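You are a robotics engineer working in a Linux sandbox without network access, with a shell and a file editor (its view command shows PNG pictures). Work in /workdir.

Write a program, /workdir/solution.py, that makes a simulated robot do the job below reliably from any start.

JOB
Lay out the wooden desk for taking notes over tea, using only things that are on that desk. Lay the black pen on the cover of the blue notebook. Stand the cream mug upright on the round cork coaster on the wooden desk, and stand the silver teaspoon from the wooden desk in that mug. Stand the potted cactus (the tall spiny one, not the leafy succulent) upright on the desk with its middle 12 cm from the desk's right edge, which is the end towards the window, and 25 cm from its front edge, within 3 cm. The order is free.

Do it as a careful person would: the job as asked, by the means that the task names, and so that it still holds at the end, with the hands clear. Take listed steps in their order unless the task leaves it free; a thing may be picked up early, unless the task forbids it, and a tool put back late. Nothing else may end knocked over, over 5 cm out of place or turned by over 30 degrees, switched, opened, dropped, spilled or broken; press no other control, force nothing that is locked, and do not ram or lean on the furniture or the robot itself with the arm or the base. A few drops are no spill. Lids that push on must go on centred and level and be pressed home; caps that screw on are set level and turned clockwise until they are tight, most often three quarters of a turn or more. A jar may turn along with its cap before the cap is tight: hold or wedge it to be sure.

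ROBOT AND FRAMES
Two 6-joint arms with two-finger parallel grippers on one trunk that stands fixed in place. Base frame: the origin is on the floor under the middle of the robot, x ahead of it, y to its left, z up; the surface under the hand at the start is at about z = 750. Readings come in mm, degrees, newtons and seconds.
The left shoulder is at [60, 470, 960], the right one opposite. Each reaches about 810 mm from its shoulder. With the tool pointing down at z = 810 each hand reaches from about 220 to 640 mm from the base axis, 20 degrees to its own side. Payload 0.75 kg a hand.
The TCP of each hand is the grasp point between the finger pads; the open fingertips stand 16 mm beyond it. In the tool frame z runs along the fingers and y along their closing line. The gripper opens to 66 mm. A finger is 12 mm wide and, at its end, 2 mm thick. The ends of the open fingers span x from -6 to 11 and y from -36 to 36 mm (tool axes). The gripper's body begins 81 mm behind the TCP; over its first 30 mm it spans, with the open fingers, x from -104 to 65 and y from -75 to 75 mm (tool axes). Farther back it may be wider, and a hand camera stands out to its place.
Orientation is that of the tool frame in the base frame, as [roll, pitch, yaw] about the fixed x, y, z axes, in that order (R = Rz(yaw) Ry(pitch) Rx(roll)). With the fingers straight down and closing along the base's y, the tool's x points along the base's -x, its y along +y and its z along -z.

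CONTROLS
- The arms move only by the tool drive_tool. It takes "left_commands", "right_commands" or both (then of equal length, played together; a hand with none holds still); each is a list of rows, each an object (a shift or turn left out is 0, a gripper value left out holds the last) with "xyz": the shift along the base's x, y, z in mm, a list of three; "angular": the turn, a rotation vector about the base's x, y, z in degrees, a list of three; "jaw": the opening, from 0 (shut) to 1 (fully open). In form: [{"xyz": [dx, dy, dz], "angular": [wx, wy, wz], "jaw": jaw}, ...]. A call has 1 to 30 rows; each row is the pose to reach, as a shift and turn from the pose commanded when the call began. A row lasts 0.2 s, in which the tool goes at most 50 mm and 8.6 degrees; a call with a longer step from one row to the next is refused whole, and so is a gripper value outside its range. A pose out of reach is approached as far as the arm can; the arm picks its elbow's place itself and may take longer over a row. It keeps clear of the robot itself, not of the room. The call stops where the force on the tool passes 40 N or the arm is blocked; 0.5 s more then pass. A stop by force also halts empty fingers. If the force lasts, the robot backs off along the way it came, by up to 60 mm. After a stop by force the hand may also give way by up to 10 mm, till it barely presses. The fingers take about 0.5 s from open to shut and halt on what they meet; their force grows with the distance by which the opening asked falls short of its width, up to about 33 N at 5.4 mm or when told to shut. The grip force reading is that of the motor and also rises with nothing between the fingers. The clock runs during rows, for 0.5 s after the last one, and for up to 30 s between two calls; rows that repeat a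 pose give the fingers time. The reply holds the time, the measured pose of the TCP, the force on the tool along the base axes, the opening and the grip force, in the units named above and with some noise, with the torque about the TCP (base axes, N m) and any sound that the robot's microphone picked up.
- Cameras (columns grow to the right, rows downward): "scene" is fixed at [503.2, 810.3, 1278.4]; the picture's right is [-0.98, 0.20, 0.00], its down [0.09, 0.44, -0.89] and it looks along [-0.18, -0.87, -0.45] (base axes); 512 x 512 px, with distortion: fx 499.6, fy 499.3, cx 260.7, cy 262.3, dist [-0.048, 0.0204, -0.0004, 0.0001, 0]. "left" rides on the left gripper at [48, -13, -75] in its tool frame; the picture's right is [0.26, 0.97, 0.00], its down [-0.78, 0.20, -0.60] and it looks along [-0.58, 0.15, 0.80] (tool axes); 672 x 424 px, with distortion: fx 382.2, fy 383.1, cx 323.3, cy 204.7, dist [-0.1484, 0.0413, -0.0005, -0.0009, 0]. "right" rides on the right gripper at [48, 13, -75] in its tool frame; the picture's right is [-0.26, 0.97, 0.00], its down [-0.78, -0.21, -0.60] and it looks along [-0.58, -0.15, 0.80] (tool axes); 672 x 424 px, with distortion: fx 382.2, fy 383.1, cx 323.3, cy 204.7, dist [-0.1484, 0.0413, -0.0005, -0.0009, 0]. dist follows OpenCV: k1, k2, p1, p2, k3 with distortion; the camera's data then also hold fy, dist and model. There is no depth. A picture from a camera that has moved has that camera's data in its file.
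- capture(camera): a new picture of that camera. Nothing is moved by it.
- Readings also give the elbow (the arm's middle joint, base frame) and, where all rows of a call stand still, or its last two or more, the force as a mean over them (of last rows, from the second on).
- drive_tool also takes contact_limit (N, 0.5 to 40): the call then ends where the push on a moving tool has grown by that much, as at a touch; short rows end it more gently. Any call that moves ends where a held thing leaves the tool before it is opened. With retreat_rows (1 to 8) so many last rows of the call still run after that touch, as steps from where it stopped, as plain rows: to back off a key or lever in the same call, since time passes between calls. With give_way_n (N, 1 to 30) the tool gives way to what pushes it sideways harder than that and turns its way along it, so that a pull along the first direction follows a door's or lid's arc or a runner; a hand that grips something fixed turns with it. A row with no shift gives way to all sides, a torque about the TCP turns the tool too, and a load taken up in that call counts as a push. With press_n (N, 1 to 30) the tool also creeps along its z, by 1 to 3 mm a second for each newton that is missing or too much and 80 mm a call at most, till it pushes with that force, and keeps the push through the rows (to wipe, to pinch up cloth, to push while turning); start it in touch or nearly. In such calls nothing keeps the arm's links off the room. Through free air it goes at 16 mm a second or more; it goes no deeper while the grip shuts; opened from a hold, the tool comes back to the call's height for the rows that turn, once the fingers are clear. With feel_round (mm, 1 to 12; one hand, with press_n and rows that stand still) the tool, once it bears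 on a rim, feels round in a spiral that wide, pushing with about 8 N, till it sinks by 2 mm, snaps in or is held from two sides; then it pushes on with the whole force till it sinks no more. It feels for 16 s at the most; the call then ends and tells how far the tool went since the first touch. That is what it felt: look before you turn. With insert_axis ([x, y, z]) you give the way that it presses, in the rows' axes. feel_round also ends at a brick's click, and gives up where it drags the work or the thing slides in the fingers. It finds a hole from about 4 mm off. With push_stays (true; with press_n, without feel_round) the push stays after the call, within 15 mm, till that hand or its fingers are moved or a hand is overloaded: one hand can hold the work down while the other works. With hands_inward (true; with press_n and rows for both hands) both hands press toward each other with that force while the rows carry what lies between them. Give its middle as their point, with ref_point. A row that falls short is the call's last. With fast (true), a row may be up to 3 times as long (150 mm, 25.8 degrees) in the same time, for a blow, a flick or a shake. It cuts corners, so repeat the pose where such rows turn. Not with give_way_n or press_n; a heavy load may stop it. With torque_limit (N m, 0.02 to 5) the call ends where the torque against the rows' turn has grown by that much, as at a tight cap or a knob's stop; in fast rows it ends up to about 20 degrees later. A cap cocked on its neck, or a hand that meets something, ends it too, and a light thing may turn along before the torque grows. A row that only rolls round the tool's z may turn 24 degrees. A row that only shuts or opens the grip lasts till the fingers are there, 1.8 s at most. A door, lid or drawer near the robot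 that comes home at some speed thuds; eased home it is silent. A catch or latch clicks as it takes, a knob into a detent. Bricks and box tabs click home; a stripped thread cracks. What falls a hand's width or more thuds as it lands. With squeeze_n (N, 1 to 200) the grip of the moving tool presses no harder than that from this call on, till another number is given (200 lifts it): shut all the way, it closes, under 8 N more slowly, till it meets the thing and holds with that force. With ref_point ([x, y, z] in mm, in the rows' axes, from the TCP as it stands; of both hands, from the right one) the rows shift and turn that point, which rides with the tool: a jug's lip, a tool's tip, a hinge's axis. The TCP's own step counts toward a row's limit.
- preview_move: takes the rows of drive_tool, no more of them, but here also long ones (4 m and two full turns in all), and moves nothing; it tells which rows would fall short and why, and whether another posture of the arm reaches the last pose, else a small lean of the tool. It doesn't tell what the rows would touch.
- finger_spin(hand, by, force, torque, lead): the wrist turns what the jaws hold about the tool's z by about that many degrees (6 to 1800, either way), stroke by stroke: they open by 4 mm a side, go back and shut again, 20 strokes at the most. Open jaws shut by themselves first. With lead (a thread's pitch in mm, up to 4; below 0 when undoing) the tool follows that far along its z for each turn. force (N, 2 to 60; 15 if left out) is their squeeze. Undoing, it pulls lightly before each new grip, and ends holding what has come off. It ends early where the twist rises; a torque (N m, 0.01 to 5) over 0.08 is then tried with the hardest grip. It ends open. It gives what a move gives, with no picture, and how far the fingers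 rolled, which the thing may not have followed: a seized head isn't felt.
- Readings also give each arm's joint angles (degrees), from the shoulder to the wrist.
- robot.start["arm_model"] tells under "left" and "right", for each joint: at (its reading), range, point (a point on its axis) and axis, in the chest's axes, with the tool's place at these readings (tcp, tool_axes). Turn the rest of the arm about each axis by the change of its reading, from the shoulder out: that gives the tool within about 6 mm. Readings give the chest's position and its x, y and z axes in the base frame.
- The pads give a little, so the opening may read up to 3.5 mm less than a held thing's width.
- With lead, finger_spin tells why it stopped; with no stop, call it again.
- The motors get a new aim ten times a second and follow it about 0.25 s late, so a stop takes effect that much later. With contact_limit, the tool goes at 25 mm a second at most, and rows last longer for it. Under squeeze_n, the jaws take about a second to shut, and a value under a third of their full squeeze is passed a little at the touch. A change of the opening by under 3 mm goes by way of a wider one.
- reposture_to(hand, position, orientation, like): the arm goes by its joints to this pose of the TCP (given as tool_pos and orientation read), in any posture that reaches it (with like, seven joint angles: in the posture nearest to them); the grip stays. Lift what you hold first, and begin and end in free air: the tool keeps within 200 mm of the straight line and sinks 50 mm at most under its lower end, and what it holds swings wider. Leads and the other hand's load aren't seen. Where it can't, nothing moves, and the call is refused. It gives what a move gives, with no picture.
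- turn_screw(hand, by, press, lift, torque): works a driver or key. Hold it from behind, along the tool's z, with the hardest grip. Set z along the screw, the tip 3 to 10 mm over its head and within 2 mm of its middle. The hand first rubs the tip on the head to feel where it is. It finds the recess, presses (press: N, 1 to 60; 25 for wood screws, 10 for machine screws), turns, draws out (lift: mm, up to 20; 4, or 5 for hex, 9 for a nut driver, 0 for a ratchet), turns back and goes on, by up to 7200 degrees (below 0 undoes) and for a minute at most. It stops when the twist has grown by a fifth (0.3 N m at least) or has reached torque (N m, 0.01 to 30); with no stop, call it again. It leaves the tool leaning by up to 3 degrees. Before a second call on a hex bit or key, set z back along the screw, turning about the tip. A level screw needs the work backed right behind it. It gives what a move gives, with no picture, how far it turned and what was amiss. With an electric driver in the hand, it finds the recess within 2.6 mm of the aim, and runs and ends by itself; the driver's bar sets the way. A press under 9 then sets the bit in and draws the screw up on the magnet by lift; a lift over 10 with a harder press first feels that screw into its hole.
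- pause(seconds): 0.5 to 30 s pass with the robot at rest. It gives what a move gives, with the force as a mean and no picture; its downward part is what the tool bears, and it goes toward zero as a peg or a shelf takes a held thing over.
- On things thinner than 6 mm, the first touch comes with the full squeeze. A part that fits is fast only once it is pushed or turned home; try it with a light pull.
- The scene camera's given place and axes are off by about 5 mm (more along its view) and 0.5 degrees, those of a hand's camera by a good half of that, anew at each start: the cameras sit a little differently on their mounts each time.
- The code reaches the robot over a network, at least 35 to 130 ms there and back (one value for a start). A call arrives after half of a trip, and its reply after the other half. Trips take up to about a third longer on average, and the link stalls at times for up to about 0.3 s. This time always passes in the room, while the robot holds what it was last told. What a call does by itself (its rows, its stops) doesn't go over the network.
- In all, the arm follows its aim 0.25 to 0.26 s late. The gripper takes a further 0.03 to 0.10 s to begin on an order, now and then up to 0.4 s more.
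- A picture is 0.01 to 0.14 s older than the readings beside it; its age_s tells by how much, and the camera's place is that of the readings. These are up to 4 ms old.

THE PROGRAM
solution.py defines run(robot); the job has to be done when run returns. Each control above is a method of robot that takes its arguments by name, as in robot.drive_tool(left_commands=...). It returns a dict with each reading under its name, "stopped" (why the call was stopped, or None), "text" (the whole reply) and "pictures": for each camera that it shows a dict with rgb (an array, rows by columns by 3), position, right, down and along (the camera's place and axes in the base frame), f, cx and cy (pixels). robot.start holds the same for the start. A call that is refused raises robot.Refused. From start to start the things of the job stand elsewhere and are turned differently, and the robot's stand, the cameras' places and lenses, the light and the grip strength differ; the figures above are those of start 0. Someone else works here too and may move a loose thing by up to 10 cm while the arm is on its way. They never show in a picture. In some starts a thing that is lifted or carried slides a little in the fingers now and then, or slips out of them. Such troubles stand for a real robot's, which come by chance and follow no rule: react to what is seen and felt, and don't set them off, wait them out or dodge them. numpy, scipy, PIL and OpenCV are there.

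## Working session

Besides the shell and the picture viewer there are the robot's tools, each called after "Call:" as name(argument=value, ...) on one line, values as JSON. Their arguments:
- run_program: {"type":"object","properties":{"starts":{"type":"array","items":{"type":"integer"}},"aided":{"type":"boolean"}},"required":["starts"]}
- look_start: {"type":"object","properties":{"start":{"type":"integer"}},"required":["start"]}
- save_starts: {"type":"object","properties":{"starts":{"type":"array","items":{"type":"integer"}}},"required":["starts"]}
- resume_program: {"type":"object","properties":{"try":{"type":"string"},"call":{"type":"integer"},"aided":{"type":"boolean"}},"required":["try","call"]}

Start 0 reads:
time: 0.0
left_tool_pos: [275.7, 89.7, 1063.3]
left_orientation: [179.3, -0.2, -180.0]
left_force: [-0.2, -0.5, 0.2]
left_moment: [0.03, 0.03, 0.05]
left_finger_gap: 66.0
left_gripper_force: 0.0
left_joint angles: [60.5, 16.4, 0.0, 67.5, -0.1, 96.9, 60.4]
left_elbow: [129.8, 347.1, 1231.1]
right_tool_pos: [314.9, -162.6, 1082.6]
right_orientation: [-179.5, -0.3, -179.9]
right_force: [0.4, -0.5, 0.7]
right_moment: [0.01, -0.04, -0.01]
right_finger_gap: 66.0
right_gripper_force: 0.0
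right_joint angles: [50.4, 8.5, 0.0, 74.9, 0.0, 97.2, 50.2]
right_elbow: [126.0, -390.1, 1248.0]
chest position: [0.1, -0.0, 960.0]
chest axes: [[1.0, 0.0, 0.0], [0.0, 1.0, 0.0], [0.0, 0.0, 1.0]]
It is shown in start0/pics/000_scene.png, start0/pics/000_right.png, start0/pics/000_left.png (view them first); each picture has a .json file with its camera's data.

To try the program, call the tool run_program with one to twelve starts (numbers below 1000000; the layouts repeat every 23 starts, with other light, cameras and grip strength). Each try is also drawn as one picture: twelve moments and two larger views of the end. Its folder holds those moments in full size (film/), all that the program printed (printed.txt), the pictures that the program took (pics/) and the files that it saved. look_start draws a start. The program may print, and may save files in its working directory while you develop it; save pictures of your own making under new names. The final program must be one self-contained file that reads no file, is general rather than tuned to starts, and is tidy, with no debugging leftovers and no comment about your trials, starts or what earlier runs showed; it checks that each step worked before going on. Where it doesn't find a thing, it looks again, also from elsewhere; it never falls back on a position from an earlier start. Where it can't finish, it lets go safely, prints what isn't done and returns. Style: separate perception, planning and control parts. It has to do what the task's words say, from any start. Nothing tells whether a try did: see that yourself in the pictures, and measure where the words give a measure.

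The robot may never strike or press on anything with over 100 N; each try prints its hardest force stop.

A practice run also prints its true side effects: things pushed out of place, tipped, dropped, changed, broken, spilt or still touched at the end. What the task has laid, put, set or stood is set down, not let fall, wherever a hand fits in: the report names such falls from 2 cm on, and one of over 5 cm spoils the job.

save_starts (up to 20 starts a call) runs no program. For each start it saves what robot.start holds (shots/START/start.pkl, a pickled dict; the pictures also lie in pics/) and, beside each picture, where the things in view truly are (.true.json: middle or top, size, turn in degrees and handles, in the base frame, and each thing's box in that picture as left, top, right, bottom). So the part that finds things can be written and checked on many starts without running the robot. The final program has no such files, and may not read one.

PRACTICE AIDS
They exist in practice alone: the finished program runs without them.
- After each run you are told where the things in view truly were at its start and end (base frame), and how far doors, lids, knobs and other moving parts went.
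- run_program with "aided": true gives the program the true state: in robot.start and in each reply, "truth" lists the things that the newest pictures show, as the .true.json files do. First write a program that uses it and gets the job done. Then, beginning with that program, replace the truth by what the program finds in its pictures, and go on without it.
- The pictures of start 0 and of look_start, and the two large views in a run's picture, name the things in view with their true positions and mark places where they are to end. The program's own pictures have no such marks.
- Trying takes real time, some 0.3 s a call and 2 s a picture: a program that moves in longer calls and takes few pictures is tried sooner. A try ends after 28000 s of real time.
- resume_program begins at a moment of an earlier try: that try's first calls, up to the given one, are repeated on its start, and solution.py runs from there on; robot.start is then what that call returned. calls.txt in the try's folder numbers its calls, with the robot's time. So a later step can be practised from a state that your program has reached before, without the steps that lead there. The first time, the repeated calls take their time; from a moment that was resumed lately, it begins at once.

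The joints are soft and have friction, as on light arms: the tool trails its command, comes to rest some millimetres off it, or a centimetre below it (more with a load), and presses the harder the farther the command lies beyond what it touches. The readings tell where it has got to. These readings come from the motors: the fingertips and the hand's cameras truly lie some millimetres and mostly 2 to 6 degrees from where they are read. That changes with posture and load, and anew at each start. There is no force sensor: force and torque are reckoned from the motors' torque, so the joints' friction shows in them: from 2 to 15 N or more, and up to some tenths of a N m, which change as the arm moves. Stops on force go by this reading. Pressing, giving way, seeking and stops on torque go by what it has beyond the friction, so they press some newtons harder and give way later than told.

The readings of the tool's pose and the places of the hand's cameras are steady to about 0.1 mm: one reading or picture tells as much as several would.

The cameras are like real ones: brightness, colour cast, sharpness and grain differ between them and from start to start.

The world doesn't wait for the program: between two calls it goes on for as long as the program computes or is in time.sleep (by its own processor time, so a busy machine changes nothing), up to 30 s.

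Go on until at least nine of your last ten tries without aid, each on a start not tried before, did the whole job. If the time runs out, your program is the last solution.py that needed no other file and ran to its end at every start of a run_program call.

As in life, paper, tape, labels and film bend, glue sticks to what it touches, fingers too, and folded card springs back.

```bash
cd /workdir; ls -laR . | head -50; cat start0/pics/*.json; nproc; free -g; python3 -c "import cv2, scipy, numpy; print(cv2.__version__, scipy.__version__, numpy.__version__)"; pip list 2>/dev/null
```

```text
.:
total 16
drwxr-xr-x  4 agent agent 4096 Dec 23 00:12 .
drwxr-xr-x 22 root  root  4096 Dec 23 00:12 ..
drwxr-xr-x  2 agent agent 4096 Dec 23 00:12 pics
drwxr-xr-x  3 agent agent 4096 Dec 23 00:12 start0

./pics:
total 8
drwxr-xr-x 2 agent agent 4096 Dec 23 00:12 .
drwxr-xr-x 4 agent agent 4096 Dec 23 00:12 ..

./start0:
total 12
drwxr-xr-x 3 agent agent 4096 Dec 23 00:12 .
drwxr-xr-x 4 agent agent 4096 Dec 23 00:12 ..
drwxr-xr-x 2 agent agent 4096 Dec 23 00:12 pics

./start0/pics:
total 1152
drwxr-xr-x 2 agent agent   4096 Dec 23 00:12 .
drwxr-xr-x 3 agent agent   4096 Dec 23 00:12 ..
-rw-r--r-- 1 agent agent    274 Jan  1  1970 000_left.json
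-rw-r--r-- 1 agent agent 420740 Jan  1  1970 000_left.png
-rw-r--r-- 1 agent agent    279 Jan  1  1970 000_right.json
-rw-r--r-- 1 agent agent 388370 Jan  1  1970 000_right.png
-rw-r--r-- 1 agent agent    274 Jan  1  1970 000_scene.json
-rw-r--r-- 1 agent agent 346298 Jan  1  1970 000_scene.png
{"position": [228.0, 75.8, 1137.3], "right": [-0.2551, 0.9668, 0.0147], "down": [0.7786, 0.1964, 0.596], "along": [0.5734, 0.1634, -0.8028], "f": 382.2, "cx": 323.3, "cy": 204.7, "fy": 383.1, "dist": [-0.1484, 0.0413, -0.0005, -0.0009, 0], "model": "radial", "age_s": 0.078}{"position": [266.6, -148.8, 1157.3], "right": [0.2553, 0.9668, -0.0084], "down": [0.7794, -0.2006, 0.5935], "along": [0.5721, -0.1581, -0.8048], "f": 382.2, "cx": 323.3, "cy": 204.7, "fy": 383.1, "dist": [-0.1484, 0.0413, -0.0005, -0.0009, 0], "model": "radial", "age_s": 0.097}{"position": [503.2, 810.3, 1278.4], "right": [-0.9788, 0.2049, 0.0], "down": [0.0928, 0.4432, -0.8916], "along": [-0.1827, -0.8727, -0.4529], "f": 499.6, "cx": 260.7, "cy": 262.3, "fy": 499.3, "dist": [-0.048, 0.0204, -0.0004, 0.0001, 0], "model": "radial", "age_s": 0.102}2
               total        used        free      shared  buff/cache   available
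Mem:               3           0           3           0           0           3
Swap:              0           0           0
4.12.0 1.16.1 2.3.5
```

View /workdir/start0/pics/000_scene.png

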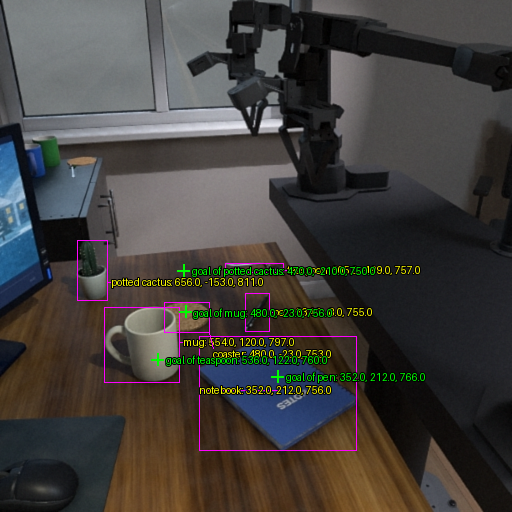

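View /workdir/start0/pics/000_right.png

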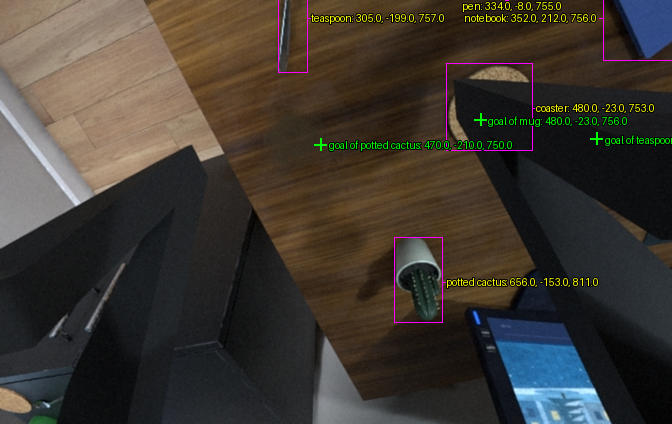

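View /workdir/start0/pics/000_left.png

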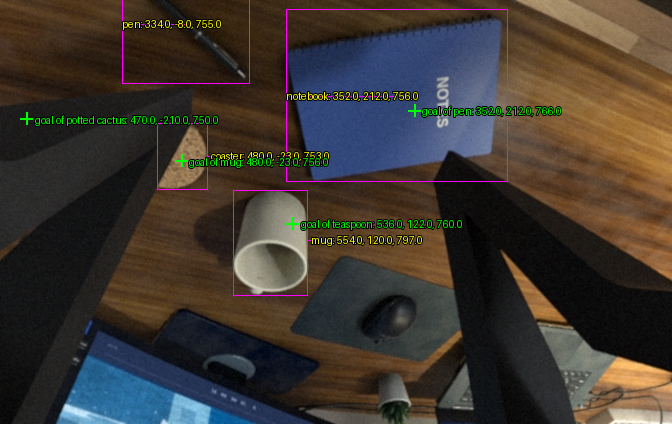

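Call:
save_starts(starts=[0,1,2,3,4,5,6,7,8,9,10,11,12,13,14,15,16,17,18,19])

```text
shots/0: start.pkl, pics/000_scene.true.json, pics/000_right.true.json, pics/000_left.true.json
shots/1: start.pkl, pics/000_scene.true.json, pics/000_right.true.json, pics/000_left.true.json
shots/2: start.pkl, pics/000_scene.true.json, pics/000_right.true.json, pics/000_left.true.json
shots/3: start.pkl, pics/000_scene.true.json, pics/000_right.true.json, pics/000_left.true.json
shots/4: start.pkl, pics/000_scene.true.json, pics/000_right.true.json, pics/000_left.true.json
shots/5: start.pkl, pics/000_scene.true.json, pics/000_right.true.json, pics/000_left.true.json
shots/6: start.pkl, pics/000_scene.true.json, pics/000_right.true.json, pics/000_left.true.json
shots/7: start.pkl, pics/000_scene.true.json, pics/000_right.true.json, pics/000_left.true.json
shots/8: start.pkl, pics/000_scene.true.json, pics/000_right.true.json, pics/000_left.true.json
shots/9: start.pkl, pics/000_scene.true.json, pics/000_right.true.json, pics/000_left.true.json
shots/10: start.pkl, pics/000_scene.true.json, pics/000_right.true.json, pics/000_left.true.json
shots/11: start.pkl, pics/000_scene.true.json, pics/000_right.true.json, pics/000_left.true.json
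shots/12: start.pkl, pics/000_scene.true.json, pics/000_right.true.json, pics/000_left.true.json
shots/13: start.pkl, pics/000_scene.true.json, pics/000_right.true.json, pics/000_left.true.json
shots/14: start.pkl, pics/000_scene.true.json, pics/000_right.true.json, pics/000_left.true.json
shots/15: start.pkl, pics/000_scene.true.json, pics/000_right.true.json, pics/000_left.true.json
shots/16: start.pkl, pics/000_scene.true.json, pics/000_right.true.json, pics/000_left.true.json
shots/17: start.pkl, pics/000_scene.true.json, pics/000_right.true.json, pics/000_left.true.json
shots/18: start.pkl, pics/000_scene.true.json, pics/000_right.true.json, pics/000_left.true.json
shots/19: start.pkl, pics/000_scene.true.json, pics/000_right.true.json, pics/000_left.true.json
```

Call:
save_starts(starts=[20,21,22,23,24,25,26,27,28,29,30,31,32,33,34,35,36,37,38,39])

```text
shots/20: start.pkl, pics/000_scene.true.json, pics/000_right.true.json, pics/000_left.true.json
shots/21: start.pkl, pics/000_scene.true.json, pics/000_right.true.json, pics/000_left.true.json
shots/22: start.pkl, pics/000_scene.true.json, pics/000_right.true.json, pics/000_left.true.json
shots/23: start.pkl, pics/000_scene.true.json, pics/000_right.true.json, pics/000_left.true.json
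shots/24: start.pkl, pics/000_scene.true.json, pics/000_right.true.json, pics/000_left.true.json
shots/25: start.pkl, pics/000_scene.true.json, pics/000_right.true.json, pics/000_left.true.json
shots/26: start.pkl, pics/000_scene.true.json, pics/000_right.true.json, pics/000_left.true.json
shots/27: start.pkl, pics/000_scene.true.json, pics/000_right.true.json, pics/000_left.true.json
shots/28: start.pkl, pics/000_scene.true.json, pics/000_right.true.json, pics/000_left.true.json
shots/29: start.pkl, pics/000_scene.true.json, pics/000_right.true.json, pics/000_left.true.json
shots/30: start.pkl, pics/000_scene.true.json, pics/000_right.true.json, pics/000_left.true.json
shots/31: start.pkl, pics/000_scene.true.json, pics/000_right.true.json, pics/000_left.true.json
shots/32: start.pkl, pics/000_scene.true.json, pics/000_right.true.json, pics/000_left.true.json
shots/33: start.pkl, pics/000_scene.true.json, pics/000_right.true.json, pics/000_left.true.json
shots/34: start.pkl, pics/000_scene.true.json, pics/000_right.true.json, pics/000_left.true.json
shots/35: start.pkl, pics/000_scene.true.json, pics/000_right.true.json, pics/000_left.true.json
shots/36: start.pkl, pics/000_scene.true.json, pics/000_right.true.json, pics/000_left.true.json
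shots/37: start.pkl, pics/000_scene.true.json, pics/000_right.true.json, pics/000_left.true.json
shots/38: start.pkl, pics/000_scene.true.json, pics/000_right.true.json, pics/000_left.true.json
shots/39: start.pkl, pics/000_scene.true.json, pics/000_right.true.json, pics/000_left.true.json
```

```bash
cd /workdir; ls -la shots/0 shots/0/pics; cat shots/0/pics/*.true.json; python3 -c "
import pickle,pprint
d=pickle.load(open('shots/0/start.pkl','rb'))
for k,v in d.items():
    if k=='pictures':
        for c,p in v.items(): print(c,{a:(b if a!='rgb' else b.shape) for a,b in p.items()})
    else: print(k, v)
"; python3 --version; python3 -c "import torch"; python3 -c "import sklearn"; python3 -c "import matplotlib"; which gcc g++ cc; df -h .
```

```text
shots/0:
total 2456
drwxr-xr-x  3 agent agent    4096 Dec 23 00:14 .
drwxr-xr-x 42 agent agent    4096 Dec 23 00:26 ..
drwxr-xr-x  2 agent agent    4096 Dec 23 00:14 pics
-rw-r--r--  1 agent agent 2500950 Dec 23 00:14 start.pkl

shots/0/pics:
total 1212
drwxr-xr-x 2 agent agent   4096 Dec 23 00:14 .
drwxr-xr-x 3 agent agent   4096 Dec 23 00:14 ..
-rw-r--r-- 1 agent agent    274 Jan  1  1970 000_left.json
-rw-r--r-- 1 agent agent 443027 Jan  1  1970 000_left.png
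-rw-r--r-- 1 agent agent   1227 Jan  1  1970 000_left.true.json
-rw-r--r-- 1 agent agent    279 Jan  1  1970 000_right.json
-rw-r--r-- 1 agent agent 403991 Jan  1  1970 000_right.png
-rw-r--r-- 1 agent agent   1255 Jan  1  1970 000_right.true.json
-rw-r--r-- 1 agent agent    274 Jan  1  1970 000_scene.json
-rw-r--r-- 1 agent agent 354788 Jan  1  1970 000_scene.png
-rw-r--r-- 1 agent agent   1287 Jan  1  1970 000_scene.true.json
{"time_s": 0.0, "things": [{"name": "potted cactus", "centre": [656.0, -153.0, 811.0], "size": [59.0, 59.0, 123.0], "yaw": 117.0, "tilt": 0, "foot_top_z": [750.0, 873.0]}, {"name": "desk window end", "top": [370.0, -130.0, 750.0], "size": [360.0, 240.0], "yaw": -90.0}, {"name": "pen", "centre": [334.0, -8.0, 755.0], "size": [142.0, 12.0, 10.0], "yaw": -121.0, "tilt": 0, "foot_top_z": [750.0, 760.0], "box": [122, -36, 249, 83]}, {"name": "notebook", "centre": [352.0, 212.0, 756.0], "size": [155.0, 210.0, 13.0], "yaw": 26.0, "tilt": 0, "foot_top_z": [750.0, 763.0], "box": [286, 9, 507, 181]}, {"name": "mug", "centre": [554.0, 120.0, 797.0], "size": [116.0, 78.0, 95.0], "yaw": -6.0, "tilt": 0, "foot_top_z": [750.0, 845.0], "handles": [[607.0, 115.0, 805.0]], "box": [233, 190, 307, 295]}, {"name": "coaster", "top": [480.0, -23.0, 756.0], "size": [80.0, 80.0], "yaw": 160.0}, {"name": "teaspoon", "centre": [305.0, -199.0, 757.0], "size": [140.0, 29.0, 14.0], "yaw": 152.0, "tilt": 0, "foot_top_z": [750.0, 764.0], "handles": [[322.0, -208.0, 757.0]]}, {"name": "coaster", "centre": [480.0, -23.0, 753.0], "size": [100.0, 100.0, 6.0], "yaw": 160.0, "tilt": 0, "foot_top_z": [750.0, 756.0], "box": [157, 123, 207, 189]}]}{"time_s": 0.0, "things": [{"name": "potted cactus", "centre": [656.0, -153.0, 811.0], "size": [59.0, 59.0, 123.0], "yaw": 117.0, "tilt": 0, "foot_top_z":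 [750.0, 873.0], "box": [394, 237, 442, 322]}, {"name": "desk window end", "top": [370.0, -130.0, 750.0], "size": [360.0, 240.0], "yaw": -90.0}, {"name": "pen", "centre": [334.0, -8.0, 755.0], "size": [142.0, 12.0, 10.0], "yaw": -121.0, "tilt": 0, "foot_top_z": [750.0, 760.0], "box": [462, -33, 554, -6]}, {"name": "notebook", "centre": [352.0, 212.0, 756.0], "size": [155.0, 210.0, 13.0], "yaw": 26.0, "tilt": 0, "foot_top_z": [750.0, 763.0], "box": [603, -22, 678, 60]}, {"name": "mug", "centre": [554.0, 120.0, 797.0], "size": [116.0, 78.0, 95.0], "yaw": -6.0, "tilt": 0, "foot_top_z": [750.0, 845.0], "handles": [[607.0, 115.0, 805.0]]}, {"name": "coaster", "top": [480.0, -23.0, 756.0], "size": [80.0, 80.0], "yaw": 160.0}, {"name": "teaspoon", "centre": [305.0, -199.0, 757.0], "size": [140.0, 29.0, 14.0], "yaw": 152.0, "tilt": 0, "foot_top_z": [750.0, 764.0], "handles": [[322.0, -208.0, 757.0]], "box": [278, -37, 307, 72]}, {"name": "coaster", "centre": [480.0, -23.0, 753.0], "size": [100.0, 100.0, 6.0], "yaw": 160.0, "tilt": 0, "foot_top_z": [750.0, 756.0], "box": [446, 63, 532, 150]}]}{"time_s": 0.0, "things": [{"name": "potted cactus", "centre": [656.0, -153.0, 811.0], "size": [59.0, 59.0, 123.0], "yaw": 117.0, "tilt": 0, "foot_top_z": [750.0, 873.0], "box": [77, 240, 107, 300]}, {"name": "desk window end", "top": [370.0, -130.0, 750.0], "size": [360.0, 240.0], "yaw": -90.0}, {"name": "pen", "centre": [334.0, -8.0, 755.0], "size": [142.0, 12.0, 10.0], "yaw": -121.0, "tilt": 0, "foot_top_z": [750.0, 760.0], "box": [245, 293, 269, 331]}, {"name": "notebook", "centre": [352.0, 212.0, 756.0], "size": [155.0, 210.0, 13.0], "yaw": 26.0, "tilt": 0, "foot_top_z": [750.0, 763.0], "box": [199, 336, 356, 450]}, {"name": "mug", "centre": [554.0, 120.0, 797.0], "size": [116.0, 78.0,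 95.0], "yaw": -6.0, "tilt": 0, "foot_top_z": [750.0, 845.0], "handles": [[607.0, 115.0, 805.0]], "box": [104, 307, 179, 382]}, {"name": "coaster", "top": [480.0, -23.0, 756.0], "size": [80.0, 80.0], "yaw": 160.0}, {"name": "teaspoon", "centre": [305.0, -199.0, 757.0], "size": [140.0, 29.0, 14.0], "yaw": 152.0, "tilt": 0, "foot_top_z": [750.0, 764.0], "handles": [[322.0, -208.0, 757.0]], "box": [225, 263, 283, 272]}, {"name": "coaster", "centre": [480.0, -23.0, 753.0], "size": [100.0, 100.0, 6.0], "yaw": 160.0, "tilt": 0, "foot_top_z": [750.0, 756.0], "box": [164, 302, 209, 332]}]}stopped None
text time: 0.0
left_tool_pos: [275.7, 89.7, 1063.3]
left_orientation: [179.3, -0.2, -180.0]
left_force: [-0.2, -0.5, 0.2]
left_moment: [0.03, 0.03, 0.05]
left_finger_gap: 66.0
left_gripper_force: 0.0
left_joint angles: [60.5, 16.4, 0.0, 67.5, -0.1, 96.9, 60.4]
left_elbow: [129.8, 347.1, 1231.1]
right_tool_pos: [314.9, -162.6, 1082.6]
right_orientation: [-179.5, -0.3, -179.9]
right_force: [0.4, -0.5, 0.7]
right_moment: [0.01, -0.04, -0.01]
right_finger_gap: 66.0
right_gripper_force: 0.0
right_joint angles: [50.4, 8.5, 0.0, 74.9, 0.0, 97.2, 50.2]
right_elbow: [126.0, -390.1, 1248.0]
chest position: [0.1, -0.0, 960.0]
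chest axes: [[1.0, 0.0, 0.0], [0.0, 1.0, 0.0], [0.0, 0.0, 1.0]]
time 0.0
left_tool_pos [275.7, 89.7, 1063.3]
left_orientation [179.3, -0.2, -180.0]
left_force [-0.2, -0.5, 0.2]
left_moment [0.03, 0.03, 0.05]
left_finger_gap 66.0
left_gripper_force 0.0
left_joint angles [60.5, 16.4, 0.0, 67.5, -0.1, 96.9, 60.4]
left_elbow [129.8, 347.1, 1231.1]
right_tool_pos [314.9, -162.6, 1082.6]
right_orientation [-179.5, -0.3, -179.9]
right_force [0.4, -0.5, 0.7]
right_moment [0.01, -0.04, -0.01]
right_finger_gap 66.0
right_gripper_force 0.0
right_joint angles [50.4, 8.5, 0.0, 74.9, 0.0, 97.2, 50.2]
right_elbow [126.0, -390.1, 1248.0]
chest position [0.1, -0.0, 960.0]
chest axes [[1.0, 0.0, 0.0], [0.0, 1.0, 0.0], [0.0, 0.0, 1.0]]
scene {'position': array([ 503.2,  810.3, 1278.4]), 'right': array([-0.9788,  0.2049,  0.    ]), 'down': array([ 0.0928,  0.4432, -0.8916]), 'along': array([-0.1827, -0.8727, -0.4529]), 'f': 499.6, 'cx': 260.7, 'cy': 262.3, 'fy': 499.3, 'dist': array([-0.048 ,  0.0204, -0.0004,  0.0001,  0.    ]), 'model': 'radial', 'age_s': 0.102, 'rgb': (512, 512, 3)}
right {'position': array([ 266.6, -148.8, 1157.3]), 'right': array([ 0.2553,  0.9668, -0.0084]), 'down': array([ 0.7794, -0.2006,  0.5935]), 'along': array([ 0.5721, -0.1581, -0.8048]), 'f': 382.2, 'cx': 323.3, 'cy': 204.7, 'fy': 383.1, 'dist': array([-0.1484,  0.0413, -0.0005, -0.0009,  0.    ]), 'model': 'radial', 'age_s': 0.097, 'rgb': (424, 672, 3)}
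left {'position': array([ 228. ,   75.8, 1137.3]), 'right': array([-0.2551,  0.9668,  0.0147]), 'down': array([0.7786, 0.1964, 0.596 ]), 'along': array([ 0.5734,  0.1634, -0.8028]), 'f': 382.2, 'cx': 323.3, 'cy': 204.7, 'fy': 383.1, 'dist': array([-0.1484,  0.0413, -0.0005, -0.0009,  0.    ]), 'model': 'radial', 'age_s': 0.078, 'rgb': (424, 672, 3)}
arm_model {'left': {'at': [60.49, 16.35, 0.0, 67.53, -0.11, 96.87, 60.42], 'range': [[-175.0, 175.0], [-104.0, 70.0], [0.0, 0.0], [2.0, 178.0], [-175.0, 175.0], [-105.0, 126.0], [-175.0, 175.0]], 'point': [[60.0, 470.0, -48.1], [60.0, 470.0, 0.0], [60.0, 470.0, 0.0], [129.7, 346.8, 271.1], [227.7, 173.7, 292.4], [276.7, 87.2, 303.0], [276.1, 88.5, 198.3]], 'axis': [[0.0, 0.0, -1.0], [0.8703, 0.4925, 0.0], [0.0, 0.0, 0.0], [0.8703, 0.4925, 0.0], [-0.4897, 0.8654, -0.1065], [0.8702, 0.4927, 0.0019], [0.0049, -0.0125, 0.9999]], 'slides': [False, False, False, False, False, False, False], 'tcp': [275.8, 89.7, 103.3], 'tool_axes': [[-1.0, 0.0003, 0.0041], [0.0003, 0.9999, 0.0125], [-0.0041, 0.0125, -0.9999]]}, 'right': {'at': [50.38, 8.51, 0.0, 74.89, -0.03, 97.21, 50.24], 'range': [[-175.0, 175.0], [-104.0, 70.0], [0.0, 0.0], [2.0, 178.0], [-175.0, 175.0], [-105.0, 126.0], [-175.0, 175.0]], 'point': [[60.0, -470.0, -48.0], [60.0, -470.0, 0.0], [60.0, -470.0, 0.0], [125.9, -390.5, 287.9], [252.6, -237.4, 310.9], [315.9, -160.9, 322.4], [315.2, -161.8, 217.6]], 'axis': [[0.0, 0.0, 1.0], [-0.7703, 0.6377, 0.0], [0.0, 0.0, 0.0], [-0.7703, 0.6377, 0.0], [0.6335, 0.7652, 0.115], [-0.7702, 0.6378, -0.0006], [-0.0064, -0.0086, -0.9999]], 'slides': [False, False, False, False, False, False, False], 'tcp': [314.7, -162.6, 122.7], 'tool_axes': [[-1.0, -0.0014, 0.0056], [-0.0015, 1.0, -0.0086], [-0.0056, -0.0086, -0.9999]]}}
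Python 3.13.15
Filesystem      Size  Used Avail Use% Mounted on
/dev/vda        252G  1.5G   80G   2% /Traceback (most recent call last):
  File "<string>", line 1, in <module>
    import torch
ModuleNotFoundError: No module named 'torch'
Traceback (most recent call last):
  File "<string>", line 1, in <module>
    import sklearn
ModuleNotFoundError: No module named 'sklearn'
Traceback (most recent call last):
  File "<string>", line 1, in <module>
    import matplotlib
ModuleNotFoundError: No module named 'matplotlib'
which: no gcc in (/usr/local/sbin:/usr/local/bin:/usr/sbin:/usr/bin:/sbin:/bin)
which: no g++ in (/usr/local/sbin:/usr/local/bin:/usr/sbin:/usr/bin:/sbin:/bin)
which: no cc in (/usr/local/sbin:/usr/local/bin:/usr/sbin:/usr/bin:/sbin:/bin)
```

```bash
cd /workdir; mkdir -p view; python3 -c "
import pickle,numpy as np,cv2
for g in range(4):
    ims=[]
    for s in range(g*6,g*6+6):
        d=pickle.load(open(f'shots/{s}/start.pkl','rb'))
        im=np.array(d['pictures']['scene']['rgb'])[:,:,::-1].copy()
        cv2.putText(im,str(s),(5,20),0,0.7,(0,255,255),2)
        ims.append(im)
    cv2.imwrite(f'view/scenes{g}.png',np.vstack([np.hstack(ims[:3]),np.hstack(ims[3:])]))
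"
```

```text
(no output)
```

View /workdir/view/scenes0.png

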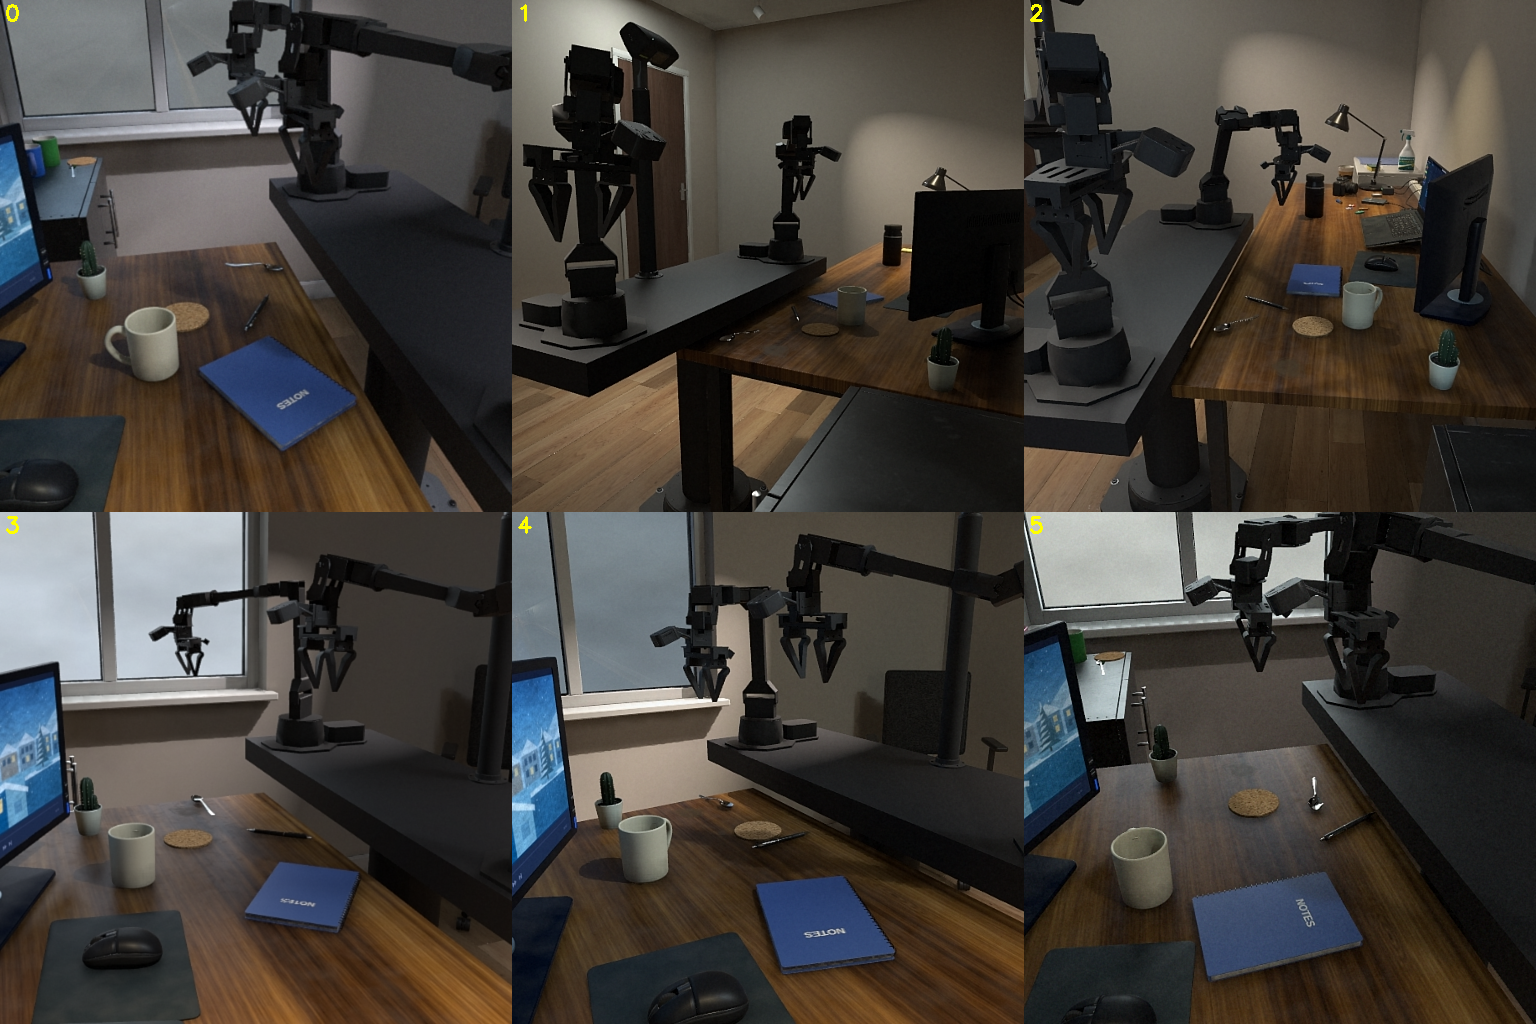

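View /workdir/view/scenes1.png

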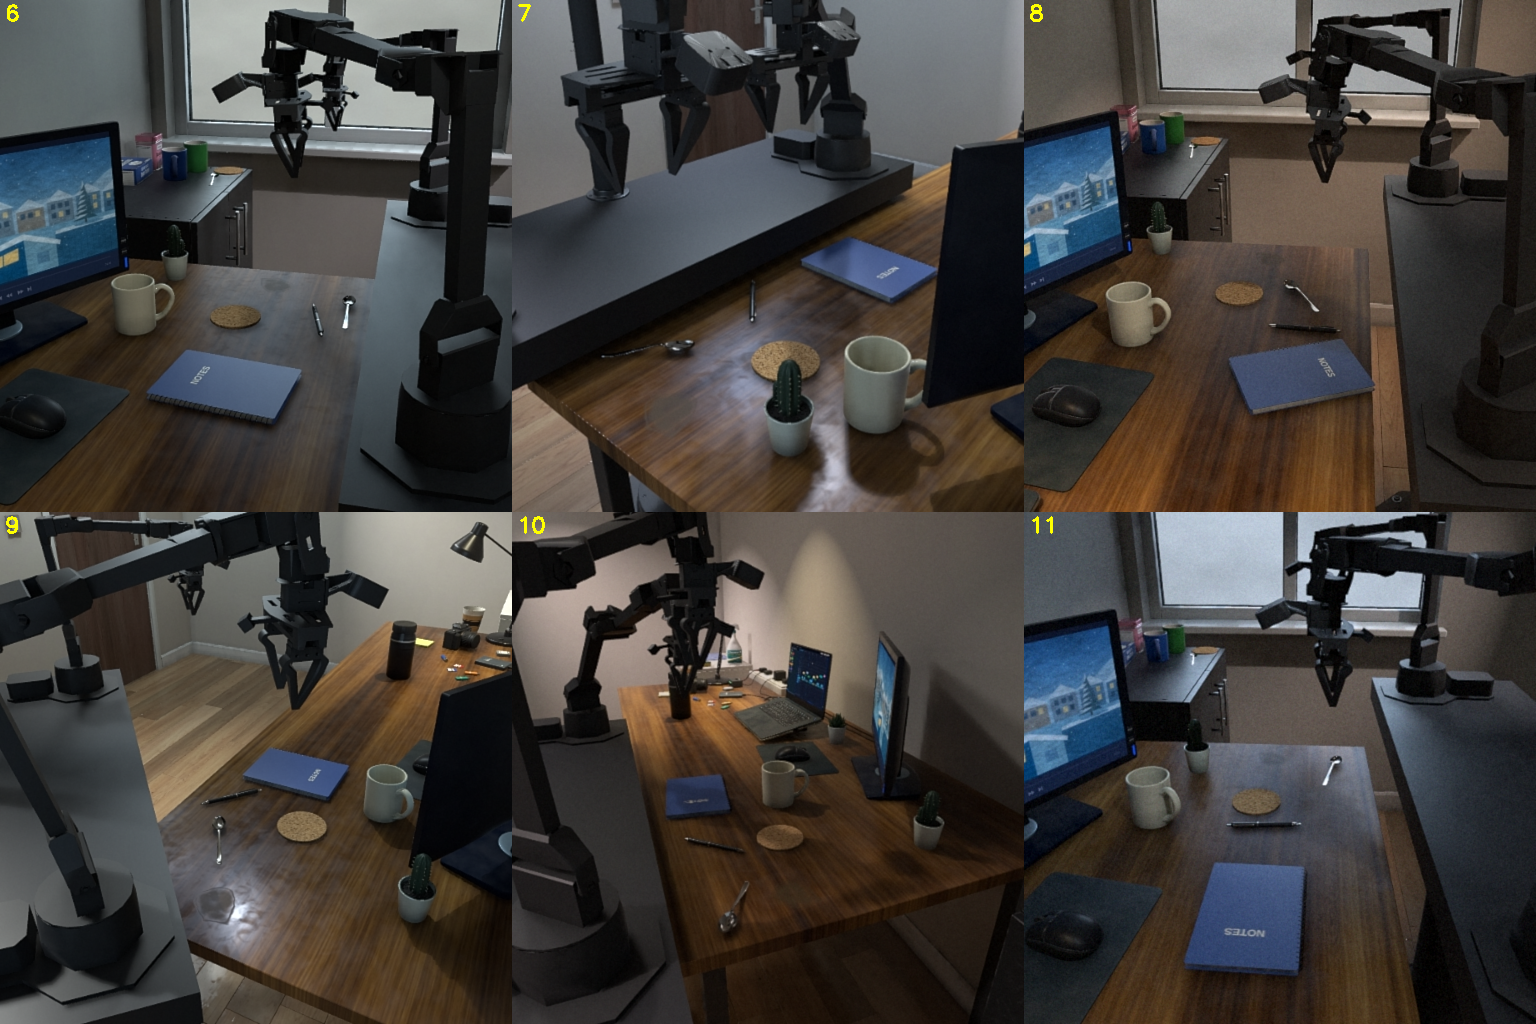

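View /workdir/view/scenes2.png

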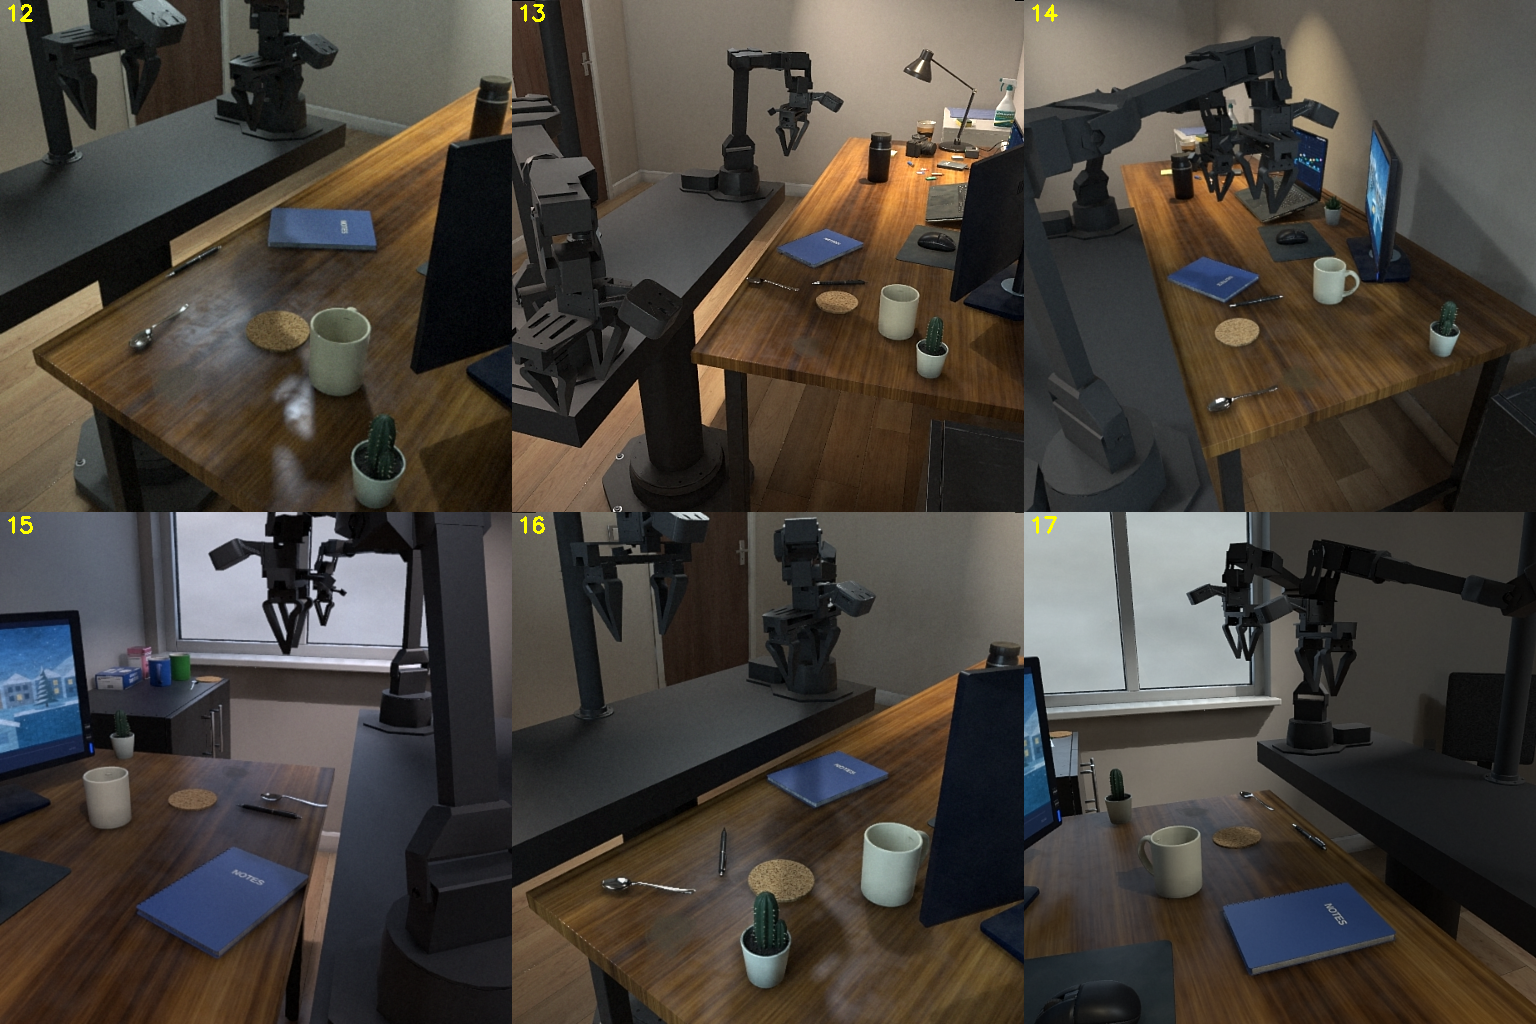

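View /workdir/view/scenes3.png

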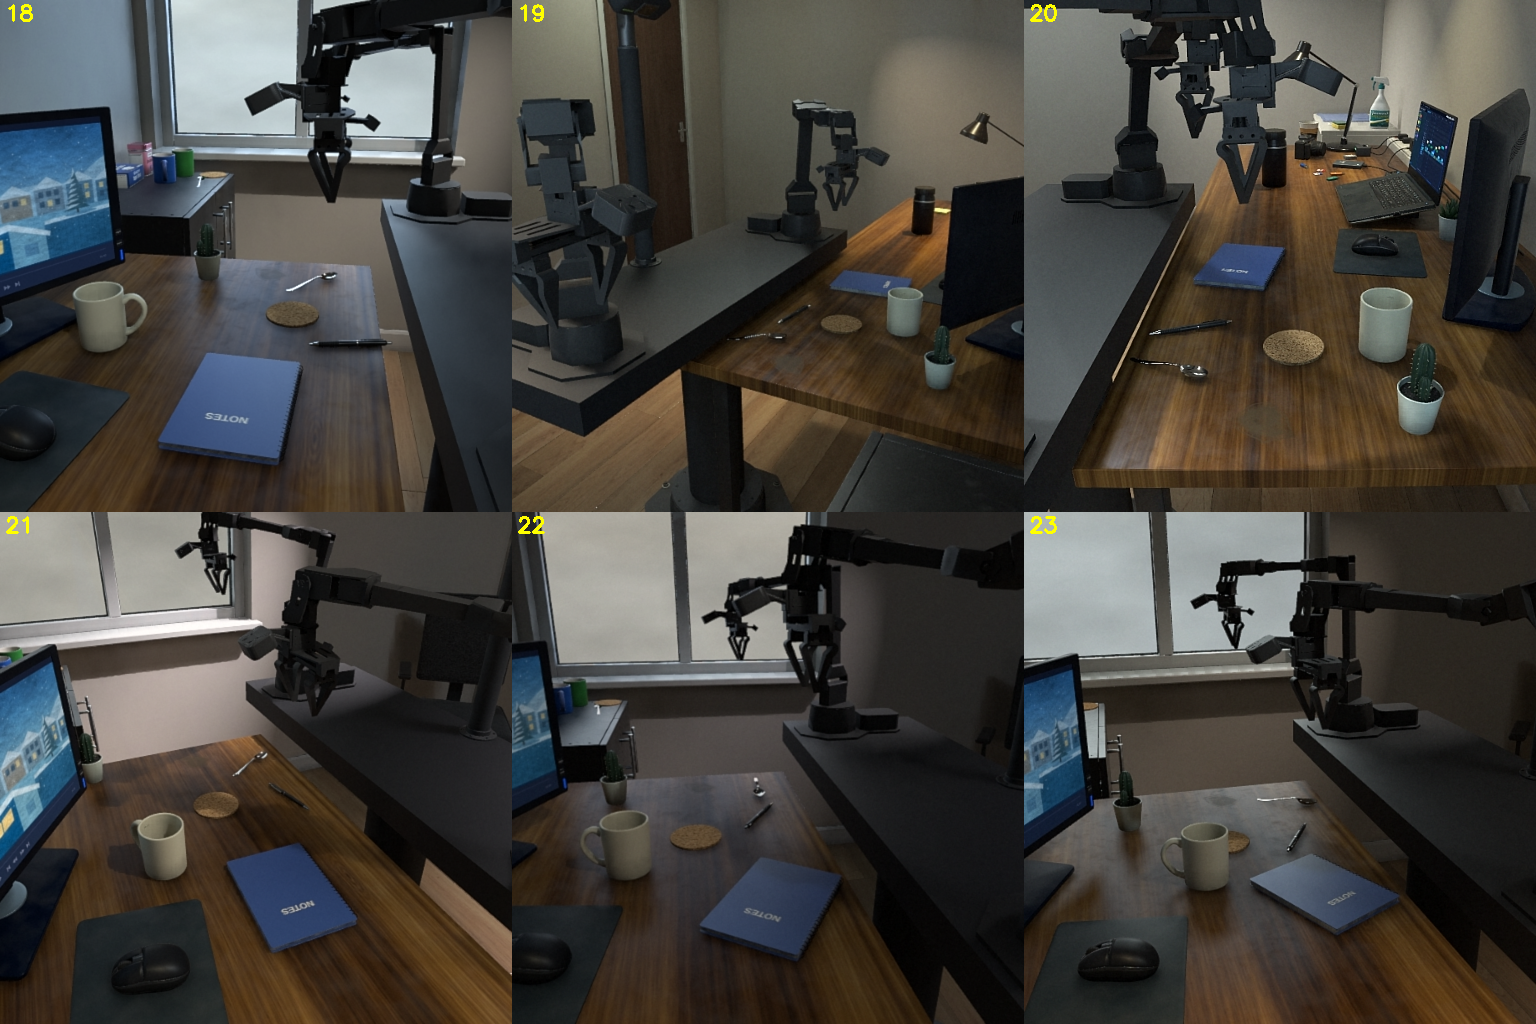

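```bash
cd /workdir; python3 -c "
import json,pickle
for s in range(0,27):
    t=json.load(open(f'shots/{s}/pics/000_scene.true.json'))['things']
    d=pickle.load(open(f'shots/{s}/start.pkl','rb'))
    o=[]
    for k in t:
        if k['name']=='coaster' and 'top' in k: continue
        c=k.get('centre',k.get('top'))
        o.append('%s %d,%d/%d %s'%(k['name'][:4],c[0],c[1],k['yaw'],'x'.join(str(int(v)) for v in k['size']) if k['name'][:4]!='desk' else int(c[2])))
    print(s,' | '.join(sorted(o)))
"
```

```text
0 coas 480,-23/160 100x100x6 | desk 370,-130/-90 750 | mug 554,120/-6 116x78x95 | note 352,212/26 155x210x13 | pen 334,-8/-121 142x12x10 | pott 656,-153/117 59x59x123 | teas 305,-199/152 140x29x14Traceback (most recent call last):
  File "<string>", line 10, in <module>
    o.append('%s %d,%d/%d %s'%(k['name'][:4],c[0],c[1],k['yaw'],'x'.join(str(int(v)) for v in k['size']) if k['name'][:4]!='desk' else int(c[2])))
                                                       ~^^^^^^^
KeyError: 'yaw'
```

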